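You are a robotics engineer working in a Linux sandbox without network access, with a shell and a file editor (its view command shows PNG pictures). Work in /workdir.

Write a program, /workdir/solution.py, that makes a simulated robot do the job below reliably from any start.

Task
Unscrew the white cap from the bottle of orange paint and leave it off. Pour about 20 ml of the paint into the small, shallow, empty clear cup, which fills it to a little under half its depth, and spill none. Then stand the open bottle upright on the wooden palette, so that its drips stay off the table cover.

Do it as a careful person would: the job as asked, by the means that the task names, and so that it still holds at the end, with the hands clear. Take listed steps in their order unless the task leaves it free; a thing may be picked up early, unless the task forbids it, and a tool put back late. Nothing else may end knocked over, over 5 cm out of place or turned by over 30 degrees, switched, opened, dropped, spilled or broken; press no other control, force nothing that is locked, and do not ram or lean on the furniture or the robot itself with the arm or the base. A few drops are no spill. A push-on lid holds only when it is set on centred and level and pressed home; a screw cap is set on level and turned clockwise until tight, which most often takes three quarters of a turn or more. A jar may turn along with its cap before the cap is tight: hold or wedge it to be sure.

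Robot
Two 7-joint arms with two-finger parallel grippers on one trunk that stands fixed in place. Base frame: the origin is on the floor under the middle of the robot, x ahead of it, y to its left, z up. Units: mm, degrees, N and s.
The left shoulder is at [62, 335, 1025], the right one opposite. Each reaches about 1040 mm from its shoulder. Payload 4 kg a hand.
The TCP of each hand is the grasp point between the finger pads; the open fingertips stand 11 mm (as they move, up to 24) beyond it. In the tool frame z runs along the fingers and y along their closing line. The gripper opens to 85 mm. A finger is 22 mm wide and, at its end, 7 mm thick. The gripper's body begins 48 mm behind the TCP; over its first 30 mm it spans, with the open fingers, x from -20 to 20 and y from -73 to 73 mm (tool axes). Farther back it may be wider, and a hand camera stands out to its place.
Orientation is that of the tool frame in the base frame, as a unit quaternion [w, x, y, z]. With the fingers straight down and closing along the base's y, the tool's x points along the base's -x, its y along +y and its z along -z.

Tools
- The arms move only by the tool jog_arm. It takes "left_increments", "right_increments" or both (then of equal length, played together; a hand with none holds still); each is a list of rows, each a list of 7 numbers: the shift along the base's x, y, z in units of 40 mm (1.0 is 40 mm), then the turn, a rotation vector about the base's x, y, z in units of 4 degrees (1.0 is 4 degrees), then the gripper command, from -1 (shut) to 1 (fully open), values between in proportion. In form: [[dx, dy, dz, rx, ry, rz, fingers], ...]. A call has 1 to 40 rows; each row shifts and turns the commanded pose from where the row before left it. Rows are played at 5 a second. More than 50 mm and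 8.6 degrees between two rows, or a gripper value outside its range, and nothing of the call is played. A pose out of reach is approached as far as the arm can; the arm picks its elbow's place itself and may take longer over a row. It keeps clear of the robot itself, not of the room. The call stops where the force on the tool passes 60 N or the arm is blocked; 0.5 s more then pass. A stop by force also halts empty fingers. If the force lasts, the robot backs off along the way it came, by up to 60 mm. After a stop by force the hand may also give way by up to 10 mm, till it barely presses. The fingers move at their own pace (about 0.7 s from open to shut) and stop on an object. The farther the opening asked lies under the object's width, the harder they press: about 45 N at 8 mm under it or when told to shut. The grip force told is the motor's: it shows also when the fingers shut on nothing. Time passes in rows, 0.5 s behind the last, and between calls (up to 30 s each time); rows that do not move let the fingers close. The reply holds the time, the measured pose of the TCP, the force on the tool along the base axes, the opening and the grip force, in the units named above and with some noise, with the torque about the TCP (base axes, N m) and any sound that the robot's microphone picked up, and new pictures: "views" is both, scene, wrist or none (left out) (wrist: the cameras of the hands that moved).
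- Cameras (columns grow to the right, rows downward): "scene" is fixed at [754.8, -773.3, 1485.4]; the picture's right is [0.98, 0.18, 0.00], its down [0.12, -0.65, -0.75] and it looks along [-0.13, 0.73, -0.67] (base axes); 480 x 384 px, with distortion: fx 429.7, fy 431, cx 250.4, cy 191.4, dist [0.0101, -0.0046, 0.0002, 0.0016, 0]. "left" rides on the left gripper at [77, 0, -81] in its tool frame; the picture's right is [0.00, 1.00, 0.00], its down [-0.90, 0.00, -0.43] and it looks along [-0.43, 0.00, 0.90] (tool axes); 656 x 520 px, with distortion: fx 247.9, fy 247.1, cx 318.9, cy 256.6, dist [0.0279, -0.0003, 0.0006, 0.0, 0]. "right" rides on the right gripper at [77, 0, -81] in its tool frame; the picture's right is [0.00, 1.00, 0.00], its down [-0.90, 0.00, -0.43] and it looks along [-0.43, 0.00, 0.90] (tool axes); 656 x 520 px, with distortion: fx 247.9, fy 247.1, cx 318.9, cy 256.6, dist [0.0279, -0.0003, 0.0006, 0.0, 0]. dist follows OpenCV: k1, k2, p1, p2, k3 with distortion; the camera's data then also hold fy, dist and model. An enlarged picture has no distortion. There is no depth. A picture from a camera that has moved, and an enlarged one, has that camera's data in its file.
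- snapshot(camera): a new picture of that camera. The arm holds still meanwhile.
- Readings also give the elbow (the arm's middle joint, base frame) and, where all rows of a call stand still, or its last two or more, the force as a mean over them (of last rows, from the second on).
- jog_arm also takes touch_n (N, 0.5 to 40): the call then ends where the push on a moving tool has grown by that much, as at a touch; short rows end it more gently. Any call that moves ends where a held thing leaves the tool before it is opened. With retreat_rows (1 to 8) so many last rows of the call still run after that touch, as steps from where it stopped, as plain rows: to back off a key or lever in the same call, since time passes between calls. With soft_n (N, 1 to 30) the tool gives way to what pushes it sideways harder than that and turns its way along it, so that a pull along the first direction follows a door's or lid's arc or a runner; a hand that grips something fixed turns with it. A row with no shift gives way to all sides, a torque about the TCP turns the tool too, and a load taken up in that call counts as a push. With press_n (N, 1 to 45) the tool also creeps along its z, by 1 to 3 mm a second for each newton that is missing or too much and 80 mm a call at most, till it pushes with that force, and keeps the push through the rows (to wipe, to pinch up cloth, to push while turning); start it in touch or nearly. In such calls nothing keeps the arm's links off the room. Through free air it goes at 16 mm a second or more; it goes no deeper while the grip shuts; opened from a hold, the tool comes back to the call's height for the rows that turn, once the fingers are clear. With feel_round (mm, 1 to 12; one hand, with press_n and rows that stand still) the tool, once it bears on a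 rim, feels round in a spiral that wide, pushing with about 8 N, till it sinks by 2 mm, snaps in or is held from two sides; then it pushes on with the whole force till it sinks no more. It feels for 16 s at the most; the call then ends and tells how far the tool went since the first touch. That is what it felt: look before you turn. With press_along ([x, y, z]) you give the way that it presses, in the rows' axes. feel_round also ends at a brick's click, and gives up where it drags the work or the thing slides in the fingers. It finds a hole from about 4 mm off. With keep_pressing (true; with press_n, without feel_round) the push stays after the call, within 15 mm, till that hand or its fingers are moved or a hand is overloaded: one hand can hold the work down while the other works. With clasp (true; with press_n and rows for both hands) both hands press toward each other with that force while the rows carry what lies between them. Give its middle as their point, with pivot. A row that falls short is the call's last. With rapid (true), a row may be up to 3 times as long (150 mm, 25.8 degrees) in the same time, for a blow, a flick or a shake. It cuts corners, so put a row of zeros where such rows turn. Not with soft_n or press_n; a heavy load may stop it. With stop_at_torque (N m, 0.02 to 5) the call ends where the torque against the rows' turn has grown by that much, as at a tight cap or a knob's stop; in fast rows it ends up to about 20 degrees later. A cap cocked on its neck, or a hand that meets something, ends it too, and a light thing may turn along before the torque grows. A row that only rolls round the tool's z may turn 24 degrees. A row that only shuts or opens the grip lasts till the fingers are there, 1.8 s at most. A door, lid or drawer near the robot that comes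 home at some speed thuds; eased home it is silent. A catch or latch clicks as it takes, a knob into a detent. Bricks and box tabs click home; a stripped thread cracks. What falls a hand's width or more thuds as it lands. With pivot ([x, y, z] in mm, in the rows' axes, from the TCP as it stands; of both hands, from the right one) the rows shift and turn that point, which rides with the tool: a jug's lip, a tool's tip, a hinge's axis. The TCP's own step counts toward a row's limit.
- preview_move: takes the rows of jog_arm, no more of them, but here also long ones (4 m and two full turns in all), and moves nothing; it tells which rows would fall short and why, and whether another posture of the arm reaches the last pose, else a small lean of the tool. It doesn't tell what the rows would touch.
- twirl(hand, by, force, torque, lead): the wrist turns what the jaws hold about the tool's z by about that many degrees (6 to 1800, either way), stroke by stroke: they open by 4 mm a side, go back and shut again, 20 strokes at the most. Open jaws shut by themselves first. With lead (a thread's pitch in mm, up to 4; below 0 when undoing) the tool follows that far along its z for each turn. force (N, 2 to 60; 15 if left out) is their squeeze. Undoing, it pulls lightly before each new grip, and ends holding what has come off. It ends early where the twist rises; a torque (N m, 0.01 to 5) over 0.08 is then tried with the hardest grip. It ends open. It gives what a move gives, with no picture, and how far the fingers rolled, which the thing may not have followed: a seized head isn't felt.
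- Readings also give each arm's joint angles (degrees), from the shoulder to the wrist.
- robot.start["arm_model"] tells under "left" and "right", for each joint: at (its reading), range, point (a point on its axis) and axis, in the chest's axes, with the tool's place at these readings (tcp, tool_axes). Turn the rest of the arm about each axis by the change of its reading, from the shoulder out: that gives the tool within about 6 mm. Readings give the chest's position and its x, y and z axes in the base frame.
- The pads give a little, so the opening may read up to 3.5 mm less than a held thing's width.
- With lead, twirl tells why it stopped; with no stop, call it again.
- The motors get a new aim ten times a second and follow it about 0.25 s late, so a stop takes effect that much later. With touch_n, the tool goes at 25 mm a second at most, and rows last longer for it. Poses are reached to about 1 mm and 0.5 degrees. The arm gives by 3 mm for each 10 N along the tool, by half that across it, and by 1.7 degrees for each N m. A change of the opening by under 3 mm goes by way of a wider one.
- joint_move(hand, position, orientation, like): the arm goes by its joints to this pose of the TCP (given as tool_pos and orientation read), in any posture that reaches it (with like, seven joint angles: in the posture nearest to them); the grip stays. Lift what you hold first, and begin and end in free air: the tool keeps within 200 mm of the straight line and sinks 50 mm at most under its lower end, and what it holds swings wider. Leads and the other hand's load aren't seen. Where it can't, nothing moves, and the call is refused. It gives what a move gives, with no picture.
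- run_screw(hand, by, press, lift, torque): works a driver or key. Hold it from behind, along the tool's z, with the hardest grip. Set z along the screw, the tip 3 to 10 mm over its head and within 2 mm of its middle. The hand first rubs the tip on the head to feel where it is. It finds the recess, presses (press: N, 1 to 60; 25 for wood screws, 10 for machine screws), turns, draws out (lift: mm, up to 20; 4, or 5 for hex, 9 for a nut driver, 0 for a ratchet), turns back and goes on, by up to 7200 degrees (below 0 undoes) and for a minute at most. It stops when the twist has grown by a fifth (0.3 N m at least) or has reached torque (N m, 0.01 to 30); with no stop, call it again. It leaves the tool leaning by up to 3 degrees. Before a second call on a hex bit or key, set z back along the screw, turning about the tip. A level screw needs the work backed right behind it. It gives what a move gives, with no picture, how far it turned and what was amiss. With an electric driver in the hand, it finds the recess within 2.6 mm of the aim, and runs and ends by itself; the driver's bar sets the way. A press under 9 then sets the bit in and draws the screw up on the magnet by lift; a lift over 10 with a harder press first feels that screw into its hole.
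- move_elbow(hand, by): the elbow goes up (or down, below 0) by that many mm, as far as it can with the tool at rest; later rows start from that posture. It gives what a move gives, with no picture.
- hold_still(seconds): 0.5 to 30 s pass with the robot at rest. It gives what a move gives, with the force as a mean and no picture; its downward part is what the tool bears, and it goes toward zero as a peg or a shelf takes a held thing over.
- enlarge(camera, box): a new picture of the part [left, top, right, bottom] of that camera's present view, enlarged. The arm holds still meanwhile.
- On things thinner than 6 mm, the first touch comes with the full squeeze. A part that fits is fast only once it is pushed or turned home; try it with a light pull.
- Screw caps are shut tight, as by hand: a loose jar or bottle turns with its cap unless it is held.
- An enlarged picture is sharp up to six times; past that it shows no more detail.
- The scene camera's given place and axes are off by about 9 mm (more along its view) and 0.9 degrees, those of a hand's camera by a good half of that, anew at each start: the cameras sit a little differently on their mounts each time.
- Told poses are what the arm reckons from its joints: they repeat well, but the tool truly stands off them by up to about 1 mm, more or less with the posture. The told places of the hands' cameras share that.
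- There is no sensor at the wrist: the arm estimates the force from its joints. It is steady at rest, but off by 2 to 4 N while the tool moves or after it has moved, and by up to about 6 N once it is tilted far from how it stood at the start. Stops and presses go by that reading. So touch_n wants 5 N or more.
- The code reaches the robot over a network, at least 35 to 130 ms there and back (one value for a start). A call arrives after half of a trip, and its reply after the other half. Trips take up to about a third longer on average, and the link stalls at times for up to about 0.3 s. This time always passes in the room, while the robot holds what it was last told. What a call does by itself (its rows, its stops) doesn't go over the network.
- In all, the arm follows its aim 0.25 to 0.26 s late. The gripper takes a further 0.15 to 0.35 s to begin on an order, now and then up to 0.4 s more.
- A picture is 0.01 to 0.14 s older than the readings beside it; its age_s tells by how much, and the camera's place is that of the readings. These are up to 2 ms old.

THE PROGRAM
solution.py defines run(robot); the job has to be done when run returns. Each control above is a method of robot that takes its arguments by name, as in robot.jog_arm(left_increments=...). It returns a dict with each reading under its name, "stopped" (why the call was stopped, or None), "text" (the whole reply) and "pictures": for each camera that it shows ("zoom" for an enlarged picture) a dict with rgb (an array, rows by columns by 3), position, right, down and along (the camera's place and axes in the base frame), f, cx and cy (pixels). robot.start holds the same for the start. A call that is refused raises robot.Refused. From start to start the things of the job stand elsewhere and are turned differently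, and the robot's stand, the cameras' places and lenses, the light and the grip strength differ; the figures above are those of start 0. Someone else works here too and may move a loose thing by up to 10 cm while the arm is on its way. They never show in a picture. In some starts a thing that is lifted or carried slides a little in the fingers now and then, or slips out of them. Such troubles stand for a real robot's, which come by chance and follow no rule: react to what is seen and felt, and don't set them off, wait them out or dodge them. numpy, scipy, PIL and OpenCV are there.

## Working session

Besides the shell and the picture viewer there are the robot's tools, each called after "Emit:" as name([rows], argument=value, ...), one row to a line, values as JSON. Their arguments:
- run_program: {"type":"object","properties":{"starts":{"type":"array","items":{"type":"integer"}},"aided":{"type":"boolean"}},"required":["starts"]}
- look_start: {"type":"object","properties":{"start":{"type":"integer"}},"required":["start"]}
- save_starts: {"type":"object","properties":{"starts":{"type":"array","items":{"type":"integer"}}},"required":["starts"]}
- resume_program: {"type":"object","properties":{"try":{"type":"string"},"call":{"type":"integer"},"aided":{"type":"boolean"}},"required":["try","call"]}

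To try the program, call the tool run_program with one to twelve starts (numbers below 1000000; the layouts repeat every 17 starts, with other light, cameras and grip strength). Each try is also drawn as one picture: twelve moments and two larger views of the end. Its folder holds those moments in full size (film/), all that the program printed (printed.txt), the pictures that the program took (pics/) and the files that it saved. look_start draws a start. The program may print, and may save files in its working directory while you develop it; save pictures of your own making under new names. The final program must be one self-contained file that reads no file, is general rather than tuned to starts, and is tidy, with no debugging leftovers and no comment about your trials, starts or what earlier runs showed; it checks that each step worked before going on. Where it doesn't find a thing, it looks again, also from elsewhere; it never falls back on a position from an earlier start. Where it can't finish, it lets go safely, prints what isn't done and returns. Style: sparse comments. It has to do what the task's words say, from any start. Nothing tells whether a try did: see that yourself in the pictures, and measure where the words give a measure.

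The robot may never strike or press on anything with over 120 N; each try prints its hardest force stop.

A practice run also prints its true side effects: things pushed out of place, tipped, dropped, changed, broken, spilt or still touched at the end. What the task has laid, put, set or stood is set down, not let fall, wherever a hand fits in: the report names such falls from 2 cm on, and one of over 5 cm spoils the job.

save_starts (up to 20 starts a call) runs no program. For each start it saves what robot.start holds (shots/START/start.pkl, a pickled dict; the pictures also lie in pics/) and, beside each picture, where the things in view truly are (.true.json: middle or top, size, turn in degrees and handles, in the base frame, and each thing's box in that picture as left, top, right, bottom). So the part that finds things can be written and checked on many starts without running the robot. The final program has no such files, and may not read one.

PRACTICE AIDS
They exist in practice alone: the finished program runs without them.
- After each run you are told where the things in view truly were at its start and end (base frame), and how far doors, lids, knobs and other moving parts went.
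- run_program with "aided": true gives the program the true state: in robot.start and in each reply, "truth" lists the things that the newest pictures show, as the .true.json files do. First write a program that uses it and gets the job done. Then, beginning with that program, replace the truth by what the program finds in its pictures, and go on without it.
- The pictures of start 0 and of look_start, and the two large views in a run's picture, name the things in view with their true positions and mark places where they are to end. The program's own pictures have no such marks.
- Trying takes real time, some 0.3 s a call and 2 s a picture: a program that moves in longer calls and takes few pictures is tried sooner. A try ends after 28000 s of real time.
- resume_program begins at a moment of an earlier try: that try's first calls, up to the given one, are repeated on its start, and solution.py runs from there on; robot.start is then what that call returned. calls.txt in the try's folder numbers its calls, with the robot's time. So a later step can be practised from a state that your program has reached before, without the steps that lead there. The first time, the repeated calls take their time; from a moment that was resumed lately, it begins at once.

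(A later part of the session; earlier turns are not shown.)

```bash
cd /workdir && cat src/c_view.py src/d_calib.py src/e_find.py
```

```text
# ---------------------------------------------------------------- pictures

class Camera:
    """What has been measured of a camera: how it sits on its mount, and its white."""

    def __init__(self, name):
        self.name, self.offset, self.white = name, np.zeros(6), np.ones(3)

    def balance(self, views):
        pixels = np.concatenate([v.rgb[::4, ::4].reshape(-1, 3) for v in views if v.camera is self]).astype(float)
        top = pixels.max(1)
        pale = (top - pixels.min(1) < 0.25 * top) & (top > 0.55 * np.percentile(top, 90))
        self.white = np.median(pixels[pale], 0)


class View:
    """An undistorted picture with the pose of its camera."""

    def __init__(self, picture, camera):
        self.camera = camera
        self.told_pos = np.array(picture["position"], float)
        self.told_rot = np.column_stack([picture["right"], picture["down"], picture["along"]])
        self.focal = np.array([picture["f"], picture.get("fy", picture["f"])])
        self.centre = np.array([picture["cx"], picture["cy"]])
        self.rgb = np.ascontiguousarray(picture["rgb"], np.uint8)
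        if "dist" in picture:
            lens = np.array([[self.focal[0], 0, self.centre[0]], [0, self.focal[1], self.centre[1]], [0, 0, 1]])
            self.rgb = cv2.undistort(self.rgb, lens, np.array(picture["dist"], float))
        self.settle()

    def settle(self):
        self.pos = self.told_pos + self.told_rot @ self.camera.offset[:3]
        self.rot = self.told_rot @ turn(self.camera.offset[3:])

    def project(self, points):
        local = (points - self.pos) @ self.rot
        depth = local[..., 2:]
        return np.where(depth > 5, self.centre + self.focal * local[..., :2] / np.maximum(depth, 5), -1e4)

    def rays(self, pixels):
        flat = (np.asarray(pixels, float) - self.centre) / self.focal
        return np.concatenate([flat, np.ones(flat.shape[:-1] + (1,))], axis=-1) @ self.rot.T

    def on_level(self, pixels, height):
        rays = self.rays(pixels)
        return self.pos + rays * ((TABLE + height - self.pos[2]) / np.minimum(rays[..., 2:], -1e-3))

    def sample(self, image, points, outside=0.0):
        pixels = self.project(points)
        values = ndimage.map_coordinates(image, pixels.reshape(-1, 2).T[::-1], np.float32, order=1, cval=outside)
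        return values.reshape(pixels.shape[:-1])

    @cached_property
    def tints(self):
        """Logs of red over green, of green over blue and of brightness, all zero on the table cover."""
        logs = np.log((self.rgb + 4.0) / (self.camera.white + 4.0)).astype(np.float32)
        red, green, blue = cv2.split(cv2.GaussianBlur(logs, (0, 0), 0.8))
        return red - green, green - blue, (red + green + blue) / 3

    @cached_property
    def orange(self):
        red, yellow, light = self.tints
        return ramp(red, 0.15, 0.6) * ramp(yellow, 0.0, 0.15) * ramp(light, -1.7, -1.3)

    @cached_property
    def palette(self):
        red, yellow, light = self.tints
        wood = (abs(red - 0.19) < 0.11) & (abs(yellow - 0.37) < 0.16)
        smear = (red > -0.7) & (yellow > -0.15) & (yellow > 0.25 + red) & (red < 0.1) & (yellow < 0.5)
        return ((wood | smear) & (light > -0.8) & (light < 0.1)).astype(np.float32)

    @cached_property
    def cover(self):
        red, yellow, light = self.tints
        return ((np.hypot(red, yellow) < 0.075) & (light > -0.4)).astype(np.float32)


def calibrate(views, cameras):
    """Finds how each camera sits on its mount from features that several pictures share."""
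    sift, matcher = cv2.SIFT_create(1500, contrastThreshold=0.015), cv2.BFMatcher()
    features = []
    for view in views:
        keys, marks = sift.detectAndCompute(cv2.cvtColor(view.rgb, cv2.COLOR_RGB2GRAY), None)
        features.append((np.array([k.pt for k in keys]), marks))
    pairs = []
    for (a, (pa, da)), (b, (pb, db)) in itertools.combinations(zip(views, features), 2):
        if da is None or db is None or length(a.pos - b.pos) < 60:
            continue
        found = [m[0] for m in matcher.knnMatch(da, db, k=2) if len(m) == 2 and m[0].distance < 0.8 * m[1].distance]
        if len(found) > 3:
            pairs.append((a, b, pa[[m.queryIdx for m in found]], pb[[m.trainIdx for m in found]]))

    def meet(a, b, pa, pb):
        ra, rb = unit(a.rays(pa)), unit(b.rays(pb))
        normal, base = np.cross(ra, rb), b.pos - a.pos
        sine = np.maximum(length(normal), 1e-6)
        ta = (np.cross(base, rb) * normal).sum(-1) / sine ** 2
        tb = (np.cross(base, ra) * normal).sum(-1) / sine ** 2
        miss = normal @ base / sine / np.hypot(ta / a.focal[0], tb / b.focal[0])
        return miss, (np.minimum(ta, tb) > 130) & (np.maximum(ta, tb) < 2500) & (sine > 0.1)

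    spread = np.repeat([[6, 0.6] if camera.name == "scene" else [3, 0.35] for camera in cameras], 3, axis=1)

    def apply(x):
        for camera, offset in zip(cameras, x.reshape(-1, 6) * spread):
            camera.offset = offset
        for view in views:
            view.settle()

    def error(x, kept, scale):
        apply(x)
        miss = np.concatenate([meet(*pair)[0] for pair in kept] + [np.zeros(1)])
        return np.r_[np.sign(miss) * np.sqrt(np.log1p((miss / scale) ** 2)), x]

    x = np.zeros(spread.size)
    for gate, scale in ((9.0, 2.0), (3.0, 0.8), (1.5, 0.6)):
        kept = []
        for a, b, pa, pb in pairs:
            miss, sound = meet(a, b, pa, pb)
            good = sound & (np.abs(miss) < gate)
            kept.append((a, b, pa[good], pb[good]))
        x = optimize.least_squares(error, x, args=(kept, scale), max_nfev=12).x
        apply(x)


# ---------------------------------------------------------------- finding things

def outline(*corners):
    """Points (radius, height, slope of the normal) along a turned profile, from its foot upward."""
    corners = np.array(corners, float)
    sides = np.diff(corners, axis=0)
    slopes = np.degrees(np.arctan2(-sides[:, 0], sides[:, 1]))
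    points = []
    for i, (corner, side, slope) in enumerate(zip(corners, sides, slopes)):
        if i:
            points += [(*corner, s) for s in np.arange(min(slopes[i - 1], slope), max(slopes[i - 1], slope), 4.0)]
        if abs(slope) < 90:
            points += [(*corner + side * t, slope) for t in np.arange(2, length(side), 4) / length(side)]
    return np.array(points)


BODY = outline((0, 0), (29.5, 0), (BOTTLE_RADIUS, 3), (BOTTLE_RADIUS, 104), (29, 110), (22, 120))
NECK = outline((NECK_RADIUS, 122), (NECK_RADIUS, BOTTLE_HEIGHT), (0, BOTTLE_HEIGHT))


def edge_contrast(view, shape, foot, axis, gap):
    """How much more orange it is just inside than just outside the silhouette of a turned shape."""
    radius, height, slope = shape.T
    out, up = np.cos(np.radians(slope)), np.sin(np.radians(slope))
    eye = view.pos - foot
    rise = (eye * axis).sum(-1, keepdims=True)
    toward = eye - rise * axis
    cos = (radius - up * (rise - height) / np.maximum(out, 1e-3)) / length(toward)[..., None]
    sin = np.sqrt(np.maximum(1 - cos ** 2, 0))
    toward, axis = unit(toward)[..., None, :], axis[..., None, :]
    total = 0.0
    for side in (-1, 1):
        radial = cos[..., None] * toward + side * sin[..., None] * np.cross(axis, toward)
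        points = foot[..., None, :] + radius[:, None] * radial + height[:, None] * axis
        step = gap * (out[:, None] * radial + up[:, None] * axis)
        contrast = view.sample(view.orange, points - step, np.nan) - view.sample(view.orange, points + step, np.nan)
        total = total + np.nansum(contrast * (sin > 0), -1)
    return total / np.maximum(2 * (sin > 0).sum(-1), 1)


def best_views(scores, share=0.5):
    """Mean over the views that show a thing best; in the others it may be hidden."""
    ranked = np.sort(np.array(scores, float), axis=0)[::-1]
    return ranked[:int(np.ceil(share * len(ranked)))].mean(0)


def find_bottle(views, centre, span):
    def score(places, gap):
        return best_views([edge_contrast(v, BODY, above(places, 0), UP, gap) for v in views])

    places = lattice(centre, span, 5)
    glow = best_views([np.maximum(*(v.sample(v.orange, above(places, h)) for h in (5, 85))) for v in views])
    places = places[np.argsort(-glow)[:3000]]
    place, _ = climb(lambda p: score(p, 4), places[np.argmax(score(places, 6))], [3, 3])
    return climb(lambda p: score(p, 2.5), place, [1, 1])


def rim_contrast(view, places, radius, height, sign, gap, enough=0.15):
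    """How evenly a thin level ring stands out, brighter (sign 1) or darker (-1) than both its sides."""
    centres = above(places, height)[..., None, :]
    inner, rim, outer = (sign * view.sample(view.tints[2], centres + r * circle(24), np.nan)
                         for r in (radius - gap, radius, radius + gap))
    return np.nan_to_num(np.clip(np.minimum(rim - inner, rim - outer), -0.03, enough)).mean(-1)


def find_rim(views, places, radius, height, sign):
    def score(p, gap):
        return best_views([rim_contrast(v, p, radius, height, sign, gap) for v in views])

    return climb(lambda p: score(p, 5), places[np.argmax(score(places, 6))], [2, 2])


def find_cup(views, centre, span):
    """The clear cup: a bright rim with no shadow at its foot, as filled and lidded cups have."""
    places = lattice(centre, span, 3.5)
    foot = above(places, 0)[:, None]
    clear = [np.median(v.sample(v.tints[2], foot + 48 * circle(5), -9), -1)
             - v.sample(v.tints[2], foot + 23 * circle(6), -99).min(-1) < 0.25 for v in views]
    return find_rim(views, np.vstack([places[best_views(clear) > 0.7], places[:1]]), CUP_RIM, CUP_HEIGHT, 1)


def find_glass(views, centre, span):
    return find_rim(views, lattice(centre, span, 4), 34, 150, -1)


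def find_palette(views, centre, span):
    """A board with the table cover all round it; its quality is how well its area agrees."""
    places = above(lattice(centre, span, 15), PALETTE_THICKNESS)[:, None]
    seen = [v.sample(v.palette, places + 88 * circle(16)).mean(-1)
            * v.sample(v.cover, places + 170 * circle(16)).mean(-1) for v in views]
    places = lattice(places[np.argmax(best_views(seen, 0.4)), 0], 200, 5)
    board = best_views([v.sample(v.palette, above(places, PALETTE_THICKNESS)) for v in views], 0.4) > 0.6
    board = ndimage.binary_fill_holes(ndimage.binary_closing(board.reshape(81, 81), iterations=3))
    parts, _ = ndimage.label(ndimage.binary_opening(board, iterations=5))
    board = places[(parts == parts[40, 40]).ravel()]
    return board.mean(0), 1 - abs(len(board) * 25 / PALETTE_AREA - 1)


# Each finder with the quality that it must reach and the shift that counts as a move.
FINDERS = {"bottle": (find_bottle, 0.25, 12), "cup": (find_cup, 0.05, 8),
           "glass": (find_glass, 0.06, 10), "palette": (find_palette, 0.65, 30)}


def held_bottle(pos, rot, seat):
    """Foot and axis of the bottle in a hand; seat is how far it sits ahead, aside, low and leaning."""
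    ahead, aside, slide, lean = np.moveaxis(np.asarray(seat, float), -1, 0)
    level = rot @ tool_frame(0.0, GRIP_PITCH).T
    axis = slant(np.zeros_like(lean), 90 - lean) @ level.T
    grip = pos + np.stack([GRIP_AHEAD + ahead, aside, 0 * aside], -1) @ level.T
    return grip - axis * (GRIP_HEIGHT + slide)[..., None], axis


def find_seat(view, pos, rot, capped):
    shape = BODY if capped else np.vstack([BODY, NECK])

    def score(seats, gap):
        return edge_contrast(view, shape, *held_bottle(pos, rot, seats), gap) - (seats[..., 3] / 60) ** 2

    seats = np.array(list(itertools.product((-6, 0, 6), (0,), range(-6, 46, 3), range(-15, 16, 5))), float)
    seat, _ = climb(lambda s: score(s, 2), seats[np.argmax(score(seats, 3))], [2, 1, 2, 3])
    return climb(lambda s: score(s, 1), seat, [1, 0.5, 1, 1.5])


def centre_rim(view, place):
    """The cup's place to a fraction of a millimetre, from an enlarged picture."""
    def score(p):
        inner, rim, outer = (view.sample(view.tints[2], above(p, CUP_HEIGHT) + (CUP_RIM + r) * circle(120))
                             for r in (-2.5, 0, 2.5))
        return (np.clip(rim - inner, -0.1, 0.3) + np.clip(rim - outer, -0.1, 0.3)).mean() / 2

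    return climb(score, max(lattice(place, 6, 1.5), key=score), [0.7, 0.7])


def paint_in_cup(view, place):
    """Millilitres, from where the paint's surface meets the far wall of the cup."""
    far = heading(bearing(above(place, 0) - view.pos) + np.linspace(-75, 75, 60))
    depth = np.arange(0, 25, 0.1)
    radius = CUP_FLOOR_RADIUS + CUP_FLARE * depth
    edge = above(place, CUP_FLOOR + depth)[:, None] + radius[:, None, None] * far
    contrast = (view.sample(view.orange, edge - 0.8 * far) - view.sample(view.orange, edge + 0.8 * far)).mean(-1)
    if contrast.max() < 0.25:
        floor = above(place, CUP_FLOOR) + np.array([4, 9, 13, 17])[:, None, None] * far
        return 3 * view.sample(view.orange, floor).mean()
    weight = np.maximum(contrast - 0.7 * contrast.max(), 0)
    volume = np.pi * depth * (CUP_FLOOR_RADIUS ** 2 + CUP_FLOOR_RADIUS * radius + radius ** 2) / 3000
    return weight @ volume / weight.sum()
```

```bash
cd /workdir && cat src/f_table.py src/z_survey_dev.py dev.py t13.py
```

```text
# ---------------------------------------------------------------- free room

class Table:
    """The table top and how high things stand on it, carved from where the pictures show bare cover."""

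    CELL, SPAN, LAYER, LAYERS = 5, 620, 10, 16
    LOOSE = {"bottle": (32, 141), "cup": (32, 30), "glass": (36, 152), "cap": (25, 18)}

    def __init__(self, views, centre):
        self.places = {}
        self.cells = lattice(centre, self.SPAN, self.CELL)
        self.shape = (2 * self.SPAN // self.CELL + 1,) * 2
        bare = [ndimage.distance_transform_edt(v.cover).astype(np.float32) for v in views]
        seen = np.array([v.sample(b, above(self.cells, 0), np.nan) for v, b in zip(views, bare)])
        top = (seen > 0).sum(0) >= np.maximum(3, 0.7 * np.isfinite(seen).sum(0))
        parts, count = ndimage.label(ndimage.binary_opening(top.reshape(self.shape), iterations=3))
        if not count:
            raise Trouble("the table is not to be seen")
        corners = cv2.convexHull(np.argwhere(parts == self.largest(parts))[:, ::-1].astype(np.int32))
        top = cv2.fillConvexPoly(np.zeros(self.shape, np.uint8), corners, 1) > 0
        self.inset = self.CELL * (ndimage.distance_transform_edt(top) - ndimage.distance_transform_edt(~top))
        self.heights, solid = np.zeros(self.shape), top
        for height in self.LAYER * np.arange(1, self.LAYERS + 1):
            filled = self.inset > 35
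            points = above(self.cells[filled.ravel()], height)
            free = sum(v.sample(b, points) * length(points - v.pos) / v.focal[0] > 2.5 for v, b in zip(views, bare))
            filled[filled] = free < (2 if height <= 50 else 1)
            solid = filled & ndimage.binary_dilation(solid)
            if height == 60:
                # The canvas on the easel has free room under it.
                solid |= ndimage.binary_opening(filled, iterations=7)
            self.heights[solid] = height
        parts, count = ndimage.label(solid)
        if count:
            self.heights[parts == self.largest(parts)] = np.inf
        self.forget(centre, 0)

    @staticmethod
    def largest(parts):
        return np.bincount(parts.ravel())[1:].argmax() + 1

    def forget(self, place, reach):
        """Takes a thing that is tracked by itself out of the carved heights."""
        parts, _ = ndimage.label(self.heights > 0)
        away = length(self.cells - place[:2]).reshape(self.shape)
        own = np.isin(parts, parts[away < 0.7 * reach]) & (away < reach)
        self.heights[own | ~np.isin(parts, parts[away > reach + 35])] = 0
        self.distances = np.array([self.CELL * ndimage.distance_transform_edt(self.heights <= self.LAYER * k)
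                                   for k in range(self.LAYERS + 1)], np.float32)

    def cell(self, points):
        index = np.clip(np.rint((points[..., :2] - self.cells[0]) / self.CELL).astype(int), 0, self.shape[0] - 1)
        return index[..., 1], index[..., 0]

    def inside(self, points):
        return self.inset[self.cell(points)]

    def gap(self, balls, ignore=()):
        """The least distance from balls to anything that reaches up to their undersides."""
        under = balls[..., 2] - balls[..., 3] - TABLE
        layer = np.clip((under - 15) // self.LAYER, 0, self.LAYERS).astype(int)
        gaps = self.distances[(layer, *self.cell(balls))] - self.CELL / 2
        for name, (radius, height) in self.LOOSE.items():
            if name in self.places and name not in ignore:
                near = length(balls[..., :2] - self.places[name]) - radius
                gaps = np.where(under < height + 7, np.minimum(gaps, near), gaps)
        return (gaps - balls[..., 3]).min(-1)


# ---------------------------------------------------------------- planning
# A station is (x, y, az): where the upright bottle is, and which way the right hand points at it.

BEARINGS = np.arange(-70.0, 111.0, 10.0)
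STATION_SCALE = np.array([1, 1, 2.5])
POUR_TILTS = (0, 20, 40, 60, 80, 100)
CLOSE, WIDE = (410, 460, 520), (520, 600, 700)


def stations_at(places, bearings=BEARINGS):
    stations = np.empty(np.broadcast_shapes(np.shape(places)[:-1], np.shape(bearings)) + (3,))
    stations[..., :2], stations[..., 2] = np.asarray(places)[..., :2], bearings
    return stations


def grip_pose(stations, lift=0.0, back=0.0):
    az = stations[..., 2]
    return above(stations, GRIP_HEIGHT + lift) - (GRIP_AHEAD + back) * heading(az), tool_frame(az, GRIP_PITCH)


def pour_stations(cup):
    return np.vstack([stations_at(above(cup, 0) + STAND_OFF * heading(BEARINGS + side)) for side in (-90, 90)])


def cup_side(cup, station):
    """1 where the cup is on the hand's left, -1 where it is on its right."""
    return np.sign(wrap(bearing(cup - station[:2]) - station[2]))


def pour_pose(cup, station, tilt, seat=(0, 0, 0, 0)):
    """The hand that has rolled the bottle toward the cup by tilt, with the lip over it from 50 degrees on."""
    az, side = station[2], cup_side(cup, station)
    rot = turn(-side * tilt * heading(az)) @ tool_frame(az, GRIP_PITCH)
    foot, axis = held_bottle(np.zeros(3), rot, seat)
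    lip = foot + BOTTLE_HEIGHT * axis + NECK_RADIUS * slant(az + 90 * side, -tilt)
    upright = grip_pose(station, CARRY_HEIGHT)[0]
    over = above(cup, 0) - 3 * heading(az + 90 * side) - lip
    over[2] = upright[2] - 6 * ramp(tilt, 60, 75)
    return upright + (over - upright) * ramp(tilt, 0, 50), rot


def sees_pour(view_from, cup, station):
    return abs(wrap(view_from - station[2] - 70 * cup_side(cup, station))) < 68


def bottle_balls(pos, rot):
    foot, axis = held_bottle(pos, rot, np.zeros(4))
    return balls_along(foot + 20 * axis, foot + 105 * axis, 4, 34)


def legs(route, longest):
    for a, b in zip(route, route[1:]):
        count = int(np.ceil(length((b - a) * STATION_SCALE) / longest))
        yield from np.linspace(a, b, count + 1)[1:]


def toll(margin):
    return (30 / (np.maximum(margin, 0) + 2)) ** 2


class Planner:
    """Chooses where the hands work and how the bottle gets there; margins are mm of room or reach."""

    STEP, SPAN = 12, 552

    def __init__(self, table, left, right):
        self.table, self.left, self.right = table, left, right
        places = lattice(table.cells.mean(0), self.SPAN, self.STEP)
        stations = stations_at(places[:, None]).reshape(-1, 3)
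        self.nodes = stations[(table.inside(stations) > 35) & (right.slack(*grip_pose(stations)) > -6)]
        index = np.rint((self.nodes - self.nodes[0]) / [self.STEP, self.STEP, 10])
        self.links = spatial.cKDTree(index).query_pairs(1.8, output_type="ndarray").T
        self.tree = spatial.cKDTree(self.nodes * STATION_SCALE)

    def hand_margin(self, pos, rot, opening, ignore=("bottle",)):
        """The wrist stays near the table, which keeps it off the chairs."""
        return least(self.table.gap(hand_balls(pos, rot, opening), ignore), self.right.slack(pos, rot),
                     self.table.inside(pos - self.right.hand * rot[..., 2]) + 260)

    def carry_margin(self, stations):
        bottle = with_radius(above(stations, CARRY_HEIGHT + 32)[..., None, :], 32)
        return least(self.hand_margin(*grip_pose(stations, 5), 62), self.table.gap(bottle, ("bottle",)),
                     self.table.inside(stations) - 40)

    def grasp_margin(self, stations):
        poses = [grip_pose(stations, lift, back) for lift, back in ((0, 0), (0, 35), (0, 70), (150, 70))]
        return least(*(self.hand_margin(*pose, 85) for pose in poses))

    def pour_margin(self, cup, station):
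        poses, ignore = [pour_pose(cup, station, tilt) for tilt in POUR_TILTS], ("bottle", "cup")
        return min(min(self.hand_margin(*pose, 62, ignore), self.table.gap(bottle_balls(*pose), ignore))
                   for pose in poses)

    def route(self, start, goals, penalties):
        """The cheapest way from a station to one of several goals, as a list of stations."""
        margin = self.carry_margin(self.nodes)
        a, b = self.links[:, (margin[self.links] > -6).all(0)]
        cost = length((self.nodes[a] - self.nodes[b]) * STATION_SCALE) * (1 + (toll(margin[a]) + toll(margin[b])) / 2)
        graph = sparse.csr_matrix((cost, (a, b)), shape=(len(margin),) * 2)
        first = self.tree.query(start * STATION_SCALE)[1]
        costs, before = csgraph.dijkstra(graph, False, first, return_predecessors=True)
        offsets, ends = self.tree.query(goals * STATION_SCALE)
        totals = np.where(offsets < 25, costs[ends] + penalties, np.inf)
        if not np.isfinite(totals.min()):
            raise Trouble("there is no clear way for the bottle")
        best = np.argmin(totals)
        path, node = [goals[best]], ends[best]
        while node >= 0:
            path.append(self.nodes[node])
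            node = before[node]
        return self.straighten([start] + path[::-1])

    def straighten(self, path):
        def cost(a, b):
            span = length((b - a) * STATION_SCALE)
            return span * (1 + toll(self.carry_margin(np.linspace(a, b, int(span / 6) + 2))).mean())

        run = np.cumsum([0] + [cost(a, b) for a, b in zip(path, path[1:])])
        kept = [0]
        while kept[-1] < len(path) - 1:
            i = kept[-1]
            kept.append(next(j for j in range(len(path) - 1, i, -1) if cost(path[i], path[j]) <= run[j] - run[i] + 1))
        return np.array([path[i] for i in kept])

    @staticmethod
    def penalty(margin):
        return np.where(margin > 2, 150 * toll(margin), np.inf)

    def grasp(self):
        goals = stations_at(self.table.places["bottle"])
        roomiest = self.nodes[np.argmax(self.carry_margin(self.nodes))]
        return self.route(roomiest, goals, self.penalty(self.grasp_margin(goals)))[-1]

    def to_uncap(self, start):
        goals = np.vstack([start, self.nodes])
        cap, down = above(goals, CAP_GRIP_HEIGHT), tool_frame(0.0, 90.0)
        swept = with_radius(cap[:, None] + np.outer([25, 90, 180], UP), [50, 75, 100])
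        margin = least(self.carry_margin(goals), self.table.gap(swept, ("bottle",)) - 10,
                       self.left.slack(cap, down), self.left.slack(above(goals, FLY_HEIGHT), down) + 10,
                       length(goals[:, :2] - self.table.places["palette"]) - 170)
        return self.route(start, goals, self.penalty(margin))

    def to_pour(self, start):
        cup = self.table.places["cup"]
        goals, (_, _, sides, watch) = pour_stations(cup), self.lookouts(cup, CLOSE)
        margin = [min(self.pour_margin(cup, g), watch[sees_pour(sides, cup, g)].max(initial=-1)) for g in goals]
        return self.route(start, goals, self.penalty(np.array(margin)))

    def to_palette(self, start):
        palette = self.table.places["palette"]
        goals = stations_at(lattice(palette, 20, 20)[:, None]).reshape(-1, 3)
        return self.route(start, goals, self.penalty(self.grasp_margin(goals)) + 10 * length(goals[:, :2] - palette))

    def swept_by(self, route, pouring=False):
        """Balls that the right arm and the bottle pass through along a route."""
        poses = [grip_pose(station) for station in (route[0], *legs(route, 40))]
        if pouring:
            poses += [pour_pose(self.table.places["cup"], route[-1], tilt) for tilt in POUR_TILTS]
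        return np.vstack([part for pose in poses for part in (self.right.balls(*pose), bottle_balls(*pose))])

    def cap_rest(self, start, to_come):
        """A bare spot for the cap, near by but out of the way of what is still to come."""
        places = lattice(start, 420, 12)
        rot = tool_frame(bearing(above(places, 0) - self.left.shoulder), 90.0)
        pos = above(places, CAP_GRIP_HEIGHT - CAP_FOOT)
        hand, cap = hand_balls(pos, rot, 70), with_radius(above(places, 25)[:, None], 25)
        margin = least(self.table.gap(hand), self.table.gap(cap), self.table.inside(places) - 50,
                       self.left.slack(pos, rot), self.left.slack(above(places, FLY_HEIGHT), rot),
                       gap_between(hand, self.swept_by([start])) - 20,
                       length(places - self.table.places["palette"]) - 180,
                       length(places - self.table.places["cup"]) - 100)
        costs = self.penalty(margin) + 60 * toll(gap_between(cap, to_come)) + 0.6 * length(places - start[:2])
        if not np.isfinite(costs.min()):
            raise Trouble("there is no bare spot for the cap")
        return pos[np.argmin(costs)], rot[np.argmin(costs)]

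    def lookouts(self, place, distances, right=None):
        """Poses from which the left camera sees a place, with the side that they see it from and their margins."""
        target = above(place, 15)
        sides = bearing(self.left.shoulder - target) + np.arange(-100, 101, 10)
        side, distance, rise, droop = np.array(list(itertools.product(sides, distances, (40, 47, 54), (-20, -8, 4)))).T
        rot = tool_frame(side + 180, rise + droop)
        camera = target + distance[:, None] * slant(side, rise)
        pos = camera - rot @ CAMERA_MOUNT
        arm, sight = self.left.balls(pos, rot), balls_along(target + 80 * slant(side, rise), camera, 8, 20)
        margin = least(self.left.slack(pos, rot), self.table.gap(arm) - 40, self.table.gap(sight, ("bottle",)) + 10,
                       (arm[..., 2] - arm[..., 3]).min(-1) - TABLE - 185, 780 - length(pos[:, :2]))
        if right is not None:
            margin = least(margin, gap_between(arm, right) - 30)
        liking = 60 - (distance - distances[0]) / 12 - abs(droop + 8) / 3 - abs(side - sides.mean()) / 8
        return pos, rot, side, least(margin, liking)

import pickle
def run(robot):
    rig = Rig(robot)
    pics = [(n, robot.start["pictures"][n]) for n in ("scene", "left", "right")]
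    scene = View(robot.start["pictures"]["scene"], "scene", rig.offsets)
    focus = scene.on_level(scene.centre, 40)
    middle = (rig.left.pos[1] + rig.right.pos[1]) / 2
    print(focus, middle)
    truth = {}
    for arm, side in ((rig.left, 1), (rig.right, -1)):
        for i, (x, y, z, az, pitch) in enumerate(((520, 90, 1130, 25, 64), (450, 170, 1010, -15, 40), (500, 330, 1090, -45, 54))):
            if arm is rig.right and i == 0: y = 60
            pos = np.array([x, middle + side * y, z], float)
            rot = tool_frame(bearing(focus - arm.shoulder) + side * (az + 15), pitch)
            if i == 0:
                arm.unwind(rot)
            for _ in range(30):
                if arm.slack(pos, rot[:, 2]) > 10: break
                wrist = pos - arm.hand * rot[:, 2] - arm.shoulder
                pos = pos + unit(wrist * [1, 1, 0]) * (10 if length(wrist) < 500 else -10)
            s = arm.move(pos, rot)
            print(arm.side, pos.round(), arm.pos, s, arm.reading("joint angles"), arm.reading("elbow"))
            r = robot.snapshot(camera=arm.side)
            pics.append((arm.side, r["pictures"][arm.side]))
            for t in r["truth"]: truth[(t["name"], tuple(t["centre"]))] = t
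    r = robot.snapshot(camera="scene")
    pics.append(("scene", r["pictures"]["scene"]))
    pickle.dump(dict(pics=pics, truth=list(truth.values()), start={k: v for k, v in robot.start.items() if k != "pictures"}), open("survey.pkl", "wb"))
import pickle,glob,sys,time,types,os,warnings
import numpy as np, cv2
warnings.filterwarnings('ignore')
np.set_printoptions(precision=1,suppress=True,linewidth=200)
def load_mod(parts=None):
    src=''.join(open(f).read() for f in sorted(glob.glob('/workdir/src/[a-y]_*.py')))
    open('/tmp/sol.py','w').write(src)
    m=types.ModuleType('sol'); sys.modules['sol']=m; exec(compile(src,'/tmp/sol.py','exec'),m.__dict__); return m
S=load_mod()
RUNS=sorted(glob.glob('/workdir/runs/01[01]_*/survey.pkl'),key=lambda f:int(f.split('start')[1].split('/')[0])%17)
def calibrated(f):
    d=pickle.load(open(f,'rb'))
    cams={n:S.Camera(n) for n in ('left','right','scene')}
    off=pickle.load(open(f.replace('survey.pkl','off.pkl'),'rb'))
    for n in cams: cams[n].offset=off[n]
    views=[S.View(p,cams[n]) for n,p in d['pics']][:-1]
    for c in cams.values(): c.balance(views)
    T={t['name']:t for t in d['truth']+d['start'].get('truth',[])}
    n=int(f.split('start')[1].split('/')[0])
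    return n,views,cams,T,d
def grid(ims,cols,size=None,out='m.png'):
    ims=[cv2.cvtColor(m,cv2.COLOR_GRAY2BGR) if m.ndim==2 else m for m in ims]
    size=size or ims[0].shape[1::-1]
    ims=[cv2.resize(m,size,interpolation=cv2.INTER_AREA if m.shape[1]>size[0] else cv2.INTER_NEAREST) for m in ims]
    while len(ims)%cols: ims.append(np.zeros_like(ims[0]))
    cv2.imwrite(out,np.vstack([np.hstack(ims[i:i+cols]) for i in range(0,len(ims),cols)]))
from dev import *
class R: pass
def setup(f,shift=None):
    n,views,cams,T,d=calibrated(f)
    r=R(); r.start=d['start']; rig=S.Rig(r)
    focus=views[0].on_level(views[0].centre,40)[:2]
    tb=S.Table(views,focus)
    for k,name in (('bottle','paint bottle'),('cup','portion cup'),('glass','white wine glass'),('palette','paint palette')): tb.places[k]=np.array(T[name]['centre'][:2])
    tb.forget(tb.places['bottle'],62); tb.forget(tb.places['palette'],168)
    return n,views,T,rig,tb,S.Planner(tb,rig.left,rig.right)
if __name__=='__main__':
  ims=[]
  for f in RUNS[int(sys.argv[1]):int(sys.argv[2])]:
    t=time.time()
    n,views,T,rig,tb,pl=setup(f)
    N=tb.shape[0]
    m=np.full((N,N,3),60,'u1'); m[tb.inset>0]=200
    H=np.minimum(tb.heights,200); col=cv2.applyColorMap((H/200*255).astype('u1'),cv2.COLORMAP_JET); m[H>0]=col[H>0]
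    m=cv2.resize(m,None,fx=2,fy=2,interpolation=cv2.INTER_NEAREST)
    px=lambda p:tuple(((np.asarray(p)[:2]-tb.cells[0])/2.5).round().astype(int))
    for k,p in tb.places.items(): cv2.circle(m,px(p),int(tb.LOOSE.get(k,(105,))[0]/2.5),dict(bottle=(0,120,255),cup=(255,255,255),glass=(0,0,0),palette=(0,150,150))[k],2)
    Rr=S.turn([0,0,-45 if n%17 in (7,10,11,12) else 0])[:2,:2]; e=[tb.places['glass']+Rr@(np.array([305,-75])+k*203*np.array([.719,-.695])) for k in (-1,1)]
    cv2.line(m,px(e[0]),px(e[1]),(0,255,255),2)
    try:
        g=pl.grasp(); r1=pl.to_uncap(g); r2=pl.to_pour(r1[-1]); r3=pl.to_palette(r2[-1])
        tb.places['bottle']=r1[-1][:2]
        cp,cr=pl.cap_rest(r1[-1],np.vstack([pl.swept_by(r2,True),pl.swept_by(r3)])); tb.places['cap']=cp[:2]
        pos,rot,side,mg=pl.lookouts(tb.places['cup'],S.CLOSE,pl.swept_by(r2,True)); mg=np.where(S.sees_pour(side,tb.places['cup'],r2[-1]),mg,-99); i=mg.argmax()
        p2,_,_,mg2=pl.lookouts(tb.places['palette'],S.WIDE,pl.swept_by(r3)); j=mg2.argmax()
        mm=lambda r:pl.carry_margin(np.array([r[0],*S.legs(r,5)])).min()
        print(n,f'{time.time()-t:.1f}s nodes {len(pl.nodes)} grasp',g,f'{pl.grasp_margin(g):.0f} uncap',r1[-1],f'{mm(r1):.0f} pour',r2[-1][2],f'{pl.pour_margin(tb.places["cup"],r2[-1]):.0f}s{S.cup_side(tb.places["cup"],r2[-1]):.0f}/{mm(r2):.0f} pal',r3[-1],f'{pl.grasp_margin(r3[-1]):.0f}/{mm(r3):.0f} cap',cp[:2],'watch',pos[i],f'{mg[i]:.0f}',p2[j],f'{mg2[j]:.0f}')
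        for r,c in ((r1,(0,0,255)),(r2,(0,160,0)),(r3,(255,0,0))):
            for a,b in zip(r,r[1:]): cv2.line(m,px(a),px(b),c,2)
            for s in (r[0],r[-1]): cv2.line(m,px(s),px(s[:2]-310*S.heading(s[2])[:2]),c,1)
        cv2.circle(m,px(cp),10,(255,0,255),-1); cv2.line(m,px(pos[i]),px(tb.places['cup']),(255,0,255),1)
    except S.Trouble as e: print(n,e)
    for q in ((62,335),(62,-335)): cv2.circle(m,px(q),8,(0,0,255),-1)
    m=m[::-1].copy(); cv2.putText(m,str(n),(5,20),0,0.7,(0,255,255),2); ims.append(m)
  grid(ims,5,(390,390))
```

```bash
cd /workdir && cat runs/007_start19/printed.txt | head -80; ls runs/007_start19 runs/008_start19; cat runs/008_start19/printed.txt | head -50; head -c 3000 runs/007_start19/calls.txt; cat start0/pics/000_scene.true.json 2>/dev/null | head -60; ls shots
```

```text
time: 56.2 | left_tool_pos: [453.4, 184.2, 935.9] | left_orientation: [0.044, 0.188, 0.981, -0.004] | left_force: [0.7, 0.4, 0.8] | left_torque: [-0.13, 0.12, 0.03] | left_opening: 85.2 | left_grasp_force: 0.1 | left_joint angles: [72.4, 55.8, 101.0, 107.9, -58.4, 85.7, -119.6] | right_tool_pos: [599.7, -39.4, 828.3] | right_orientation: [-0.247, 0.708, 0.294, 0.592] | right_force: [-3.4, 1.5, -1.7] | right_torque: [-0.3, -0.22, -0.37] | right_opening: 61.6 | right_grasp_force: 44.1 | right_joint angles: [8.5, 66.8, -5.2, 123.0, 32.9, -85.3, 9.3]
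[443.1, -278.1, 1190.9]
go t=58.1 right [600.1, -40.5, 842.8] F=[-1.0, 1.6, -3.9] op=61.6 gf=44.2 [('tle', [601.0, -40.0, 844.0], 130.0, 0), ('cap', [430.0, 90.0, 769.0], 70.0, 0)] None
go t=60.1 right [616.6, 86.7, 838.2] F=[-2.6, 0.7, -3.7] op=61.6 gf=44.1 [] None
go t=61.9 right [616.4, 87.4, 845.0] F=[-1.9, 0.4, -3.7] op=61.6 gf=44.6 [] None
go t=63.2 right [612.7, 89.8, 843.2] F=[-3.7, 1.0, -3.1] op=61.6 gf=44.5 [] None
go t=65.1 right [611.0, 91.4, 842.7] F=[-2.5, 2.1, -3.4] op=61.6 gf=44.2 [] None
40 0 []
go t=66.2 right [612.2, 90.7, 842.5] F=[-2.9, 3.1, -4.3] op=61.6 gf=43.5 [] None
42 0 []
go t=67.4 right [612.8, 90.3, 839.8] F=[-2.1, 2.1, -2.0] op=61.6 gf=44.5 [] None
44 0 []
go t=68.5 right [614.0, 89.3, 840.4] F=[-0.6, 2.4, -2.3] op=61.6 gf=44.3 [] None
46 0 []
go t=69.9 right [614.9, 87.9, 838.7] F=[-1.8, 0.7, -1.8] op=61.6 gf=44.8 [] None
48 0 []
go t=71.1 right [615.6, 87.8, 837.6] F=[-1.9, 1.1, -4.0] op=61.6 gf=44.4 [] None
50 0 []
go t=72.4 right [615.9, 86.6, 837.0] F=[-1.2, 1.6, -2.5] op=61.6 gf=43.8 [] None
52 0 []
go t=73.5 right [617.7, 86.4, 835.0] F=[-3.0, 2.6, -3.2] op=61.6 gf=43.6 [] None
54 0 []
go t=74.7 right [616.5, 85.8, 834.4] F=[-2.9, 1.2, -2.3] op=61.6 gf=44.2 [] None
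56 0 []
go t=75.9 right [618.4, 84.9, 832.4] F=[-3.8, 1.9, -1.9] op=61.6 gf=44.0 [] None
58 0 []
go t=77.2 right [617.7, 84.0, 830.8] F=[-2.3, 1.1, -2.7] op=61.6 gf=44.0 [] None
60 0 []
go t=78.5 right [619.9, 83.8, 830.1] F=[-1.8, 3.5, -3.5] op=61.6 gf=43.4 [] None
62 0 []
go t=79.7 right [619.0, 84.1, 828.5] F=[-3.0, 1.9, -2.0] op=61.6 gf=43.9 [] None
64 0 []
go t=80.8 right [619.3, 84.0, 826.3] F=[-4.1, 1.0, -3.0] op=61.6 gf=44.3 [] None
66 0 []
go t=82.0 right [619.8, 82.9, 826.9] F=[-2.0, 0.1, -3.9] op=61.6 gf=44.0 [] None
68 0 []
go t=83.3 right [619.4, 83.6, 829.1] F=[-2.6, 1.3, -3.4] op=61.6 gf=44.6 [] None
70 0 []
go t=84.3 right [620.6, 82.7, 833.8] F=[-2.9, 1.1, -4.1] op=61.6 gf=44.4 [] None
72 0 []
go t=85.4 right [620.4, 83.4, 833.8] F=[-3.1, 0.4, -3.3] op=61.6 gf=44.7 [] None
74 0 []
go t=86.4 right [619.7, 82.5, 838.7] F=[-1.4, 1.3, -4.3] op=61.6 gf=43.7 [] None
76 0 []
go t=87.7 right [619.7, 83.1, 839.1] F=[-2.5, 1.5, -2.3] op=61.6 gf=44.0 [] None
78 0 []
go t=88.7 right [619.7, 83.2, 842.1] F=[-2.5, 1.5, -3.0] op=61.6 gf=44.2 [] None
80 97 []
go t=90.0 right [619.1, 84.0, 846.1] F=[-3.7, 1.8, -2.6] op=61.6 gf=44.4 [] None
82 4272 []
runs/007_start19:
calls.txt
film
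film.png
pics
printed.txt
solution.py

runs/008_start19:
calls.txt
film
film.png
hand.pkl
pics
printed.txt
solution.py
time: 10.7 | left_tool_pos: [444.8, 115.2, 1072.2] | left_orientation: [0.0, 0.0, 1.0, 0.0] | left_force: [0.6, -1.1, 0.6] | left_torque: [0.1, 0.13, 0.01] | left_opening: 85.2 | left_grasp_force: 0.1 | left_joint angles: [7.5, 20.9, -32.0, 79.2, 11.0, 83.0, 140.9] | right_tool_pos: [593.3, -187.3, 1050.0] | right_orientation: [-0.025, 0.621, 0.338, 0.707] | right_force: [-3.0, 1.0, -1.4] | right_torque: [-0.27, -0.18, -0.27] | right_opening: 85.2 | right_grasp_force: 0.1 | right_joint angles: [-11.4, 37.1, -10.6, 140.0, 33.5, -83.6, 29.9]
go t=13.7 right [593.5, -186.7, 1049.9] F=[-2.5, 1.3, -1.7] op=85.2 gf=0.0 [] None
go t=15.1 right [593.4, -186.6, 1049.8] F=[-3.3, 1.3, -0.6] op=62.4 gf=0.0 [] None
go t=16.4 right [593.4, -186.6, 1049.8] F=[-3.4, 1.3, -0.6] op=49.2 gf=0.0 [] None
1 1.1 s hold_still
2 5.6 s jog_arm
3 7.0 s jog_arm
4 8.7 s jog_arm
5 10.9 s jog_arm
6 11.7 s jog_arm
7 12.8 s jog_arm
8 13.6 s jog_arm
9 15.7 s jog_arm
10 17.5 s jog_arm
11 17.6 s snapshot
12 17.7 s enlarge
13 30.1 s twirl
14 30.1 s snapshot
15 30.2 s enlarge
16 30.3 s snapshot
17 31.4 s jog_arm
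18 32.8 s jog_arm
19 32.9 s snapshot
20 32.9 s enlarge
21 33.0 s snapshot
22 33.1 s enlarge
23 33.1 s snapshot
24 34.2 s hold_still
25 36.4 s jog_arm
26 38.0 s jog_arm
27 39.6 s jog_arm
28 41.5 s jog_arm
29 43.5 s jog_arm
30 47.7 s jog_arm
31 47.7 s snapshot
32 47.8 s enlarge
33 49.8 s jog_arm
34 51.0 s jog_arm
35 51.1 s snapshot
36 51.1 s enlarge
37 52.2 s hold_still
38 56.2 s move_elbow
39 57.2 s hold_still
40 58.1 s jog_arm
41 60.1 s jog_arm
42 61.9 s jog_arm
43 63.2 s jog_arm
44 63.3 s snapshot
45 65.1 s jog_arm
46 65.2 s enlarge
47 66.2 s jog_arm
48 66.2 s enlarge
49 67.4 s jog_arm
50 67.5 s enlarge
51 68.5 s jog_arm
52 68.5 s enlarge
53 69.9 s jog_arm
54 69.9 s enlarge
55 71.1 s jog_arm
56 71.2 s enlarge
57 72.4 s jog_arm
58 72.5 s enlarge
59 73.5 s jog_arm
60 73.7 s enlarge
61 74.7 s jog_arm
62 74.8 s enlarge
63 75.9 s jog_arm
64 76.0 s enlarge
65 77.2 s jog_arm
66 77.3 s enlarge
67 78.5 s jog_arm
68 78.5 s enlarge
69 79.7 s jog_arm
70 79.8 s enlarge
71 80.8 s jog_arm
72 80.8 s enlarge
73 82.0 s jog_arm
74 82.1 s enlarge
75 83.3 s jog_arm
76 83.3 s enlarge
77 84.3 s jog_arm
78 84.4 s enlarge
79 85.4 s jog_arm
80 85.4 s enlarge
81 86.4 s jog_arm
82 86.5 s enlarge
83 87.7 s jog_arm
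84 87.7 s enlarge
85 88.7 s jog_arm
86 88.8 s enlarge
87 90.0 s jog_arm
88 90.0 s enlarge
89 91.6 s hold_still
90 91.7 s enlarge
91 93.2 s hold_still
92 93.3 s enlarge
93 94.9 s hold_still
94 94.9 s enlarge
95 96.5 s hold_still
96 96.6 s enlarge
97 98.1 s hold_still
98 98.2 s enlarge
99 99.8 s hold_still
100 99.8 s enlarge
101 99.9 s snapshot
0
1
10
11
12
13
14
15
16
2
3
4
5
6
7
8
9
```

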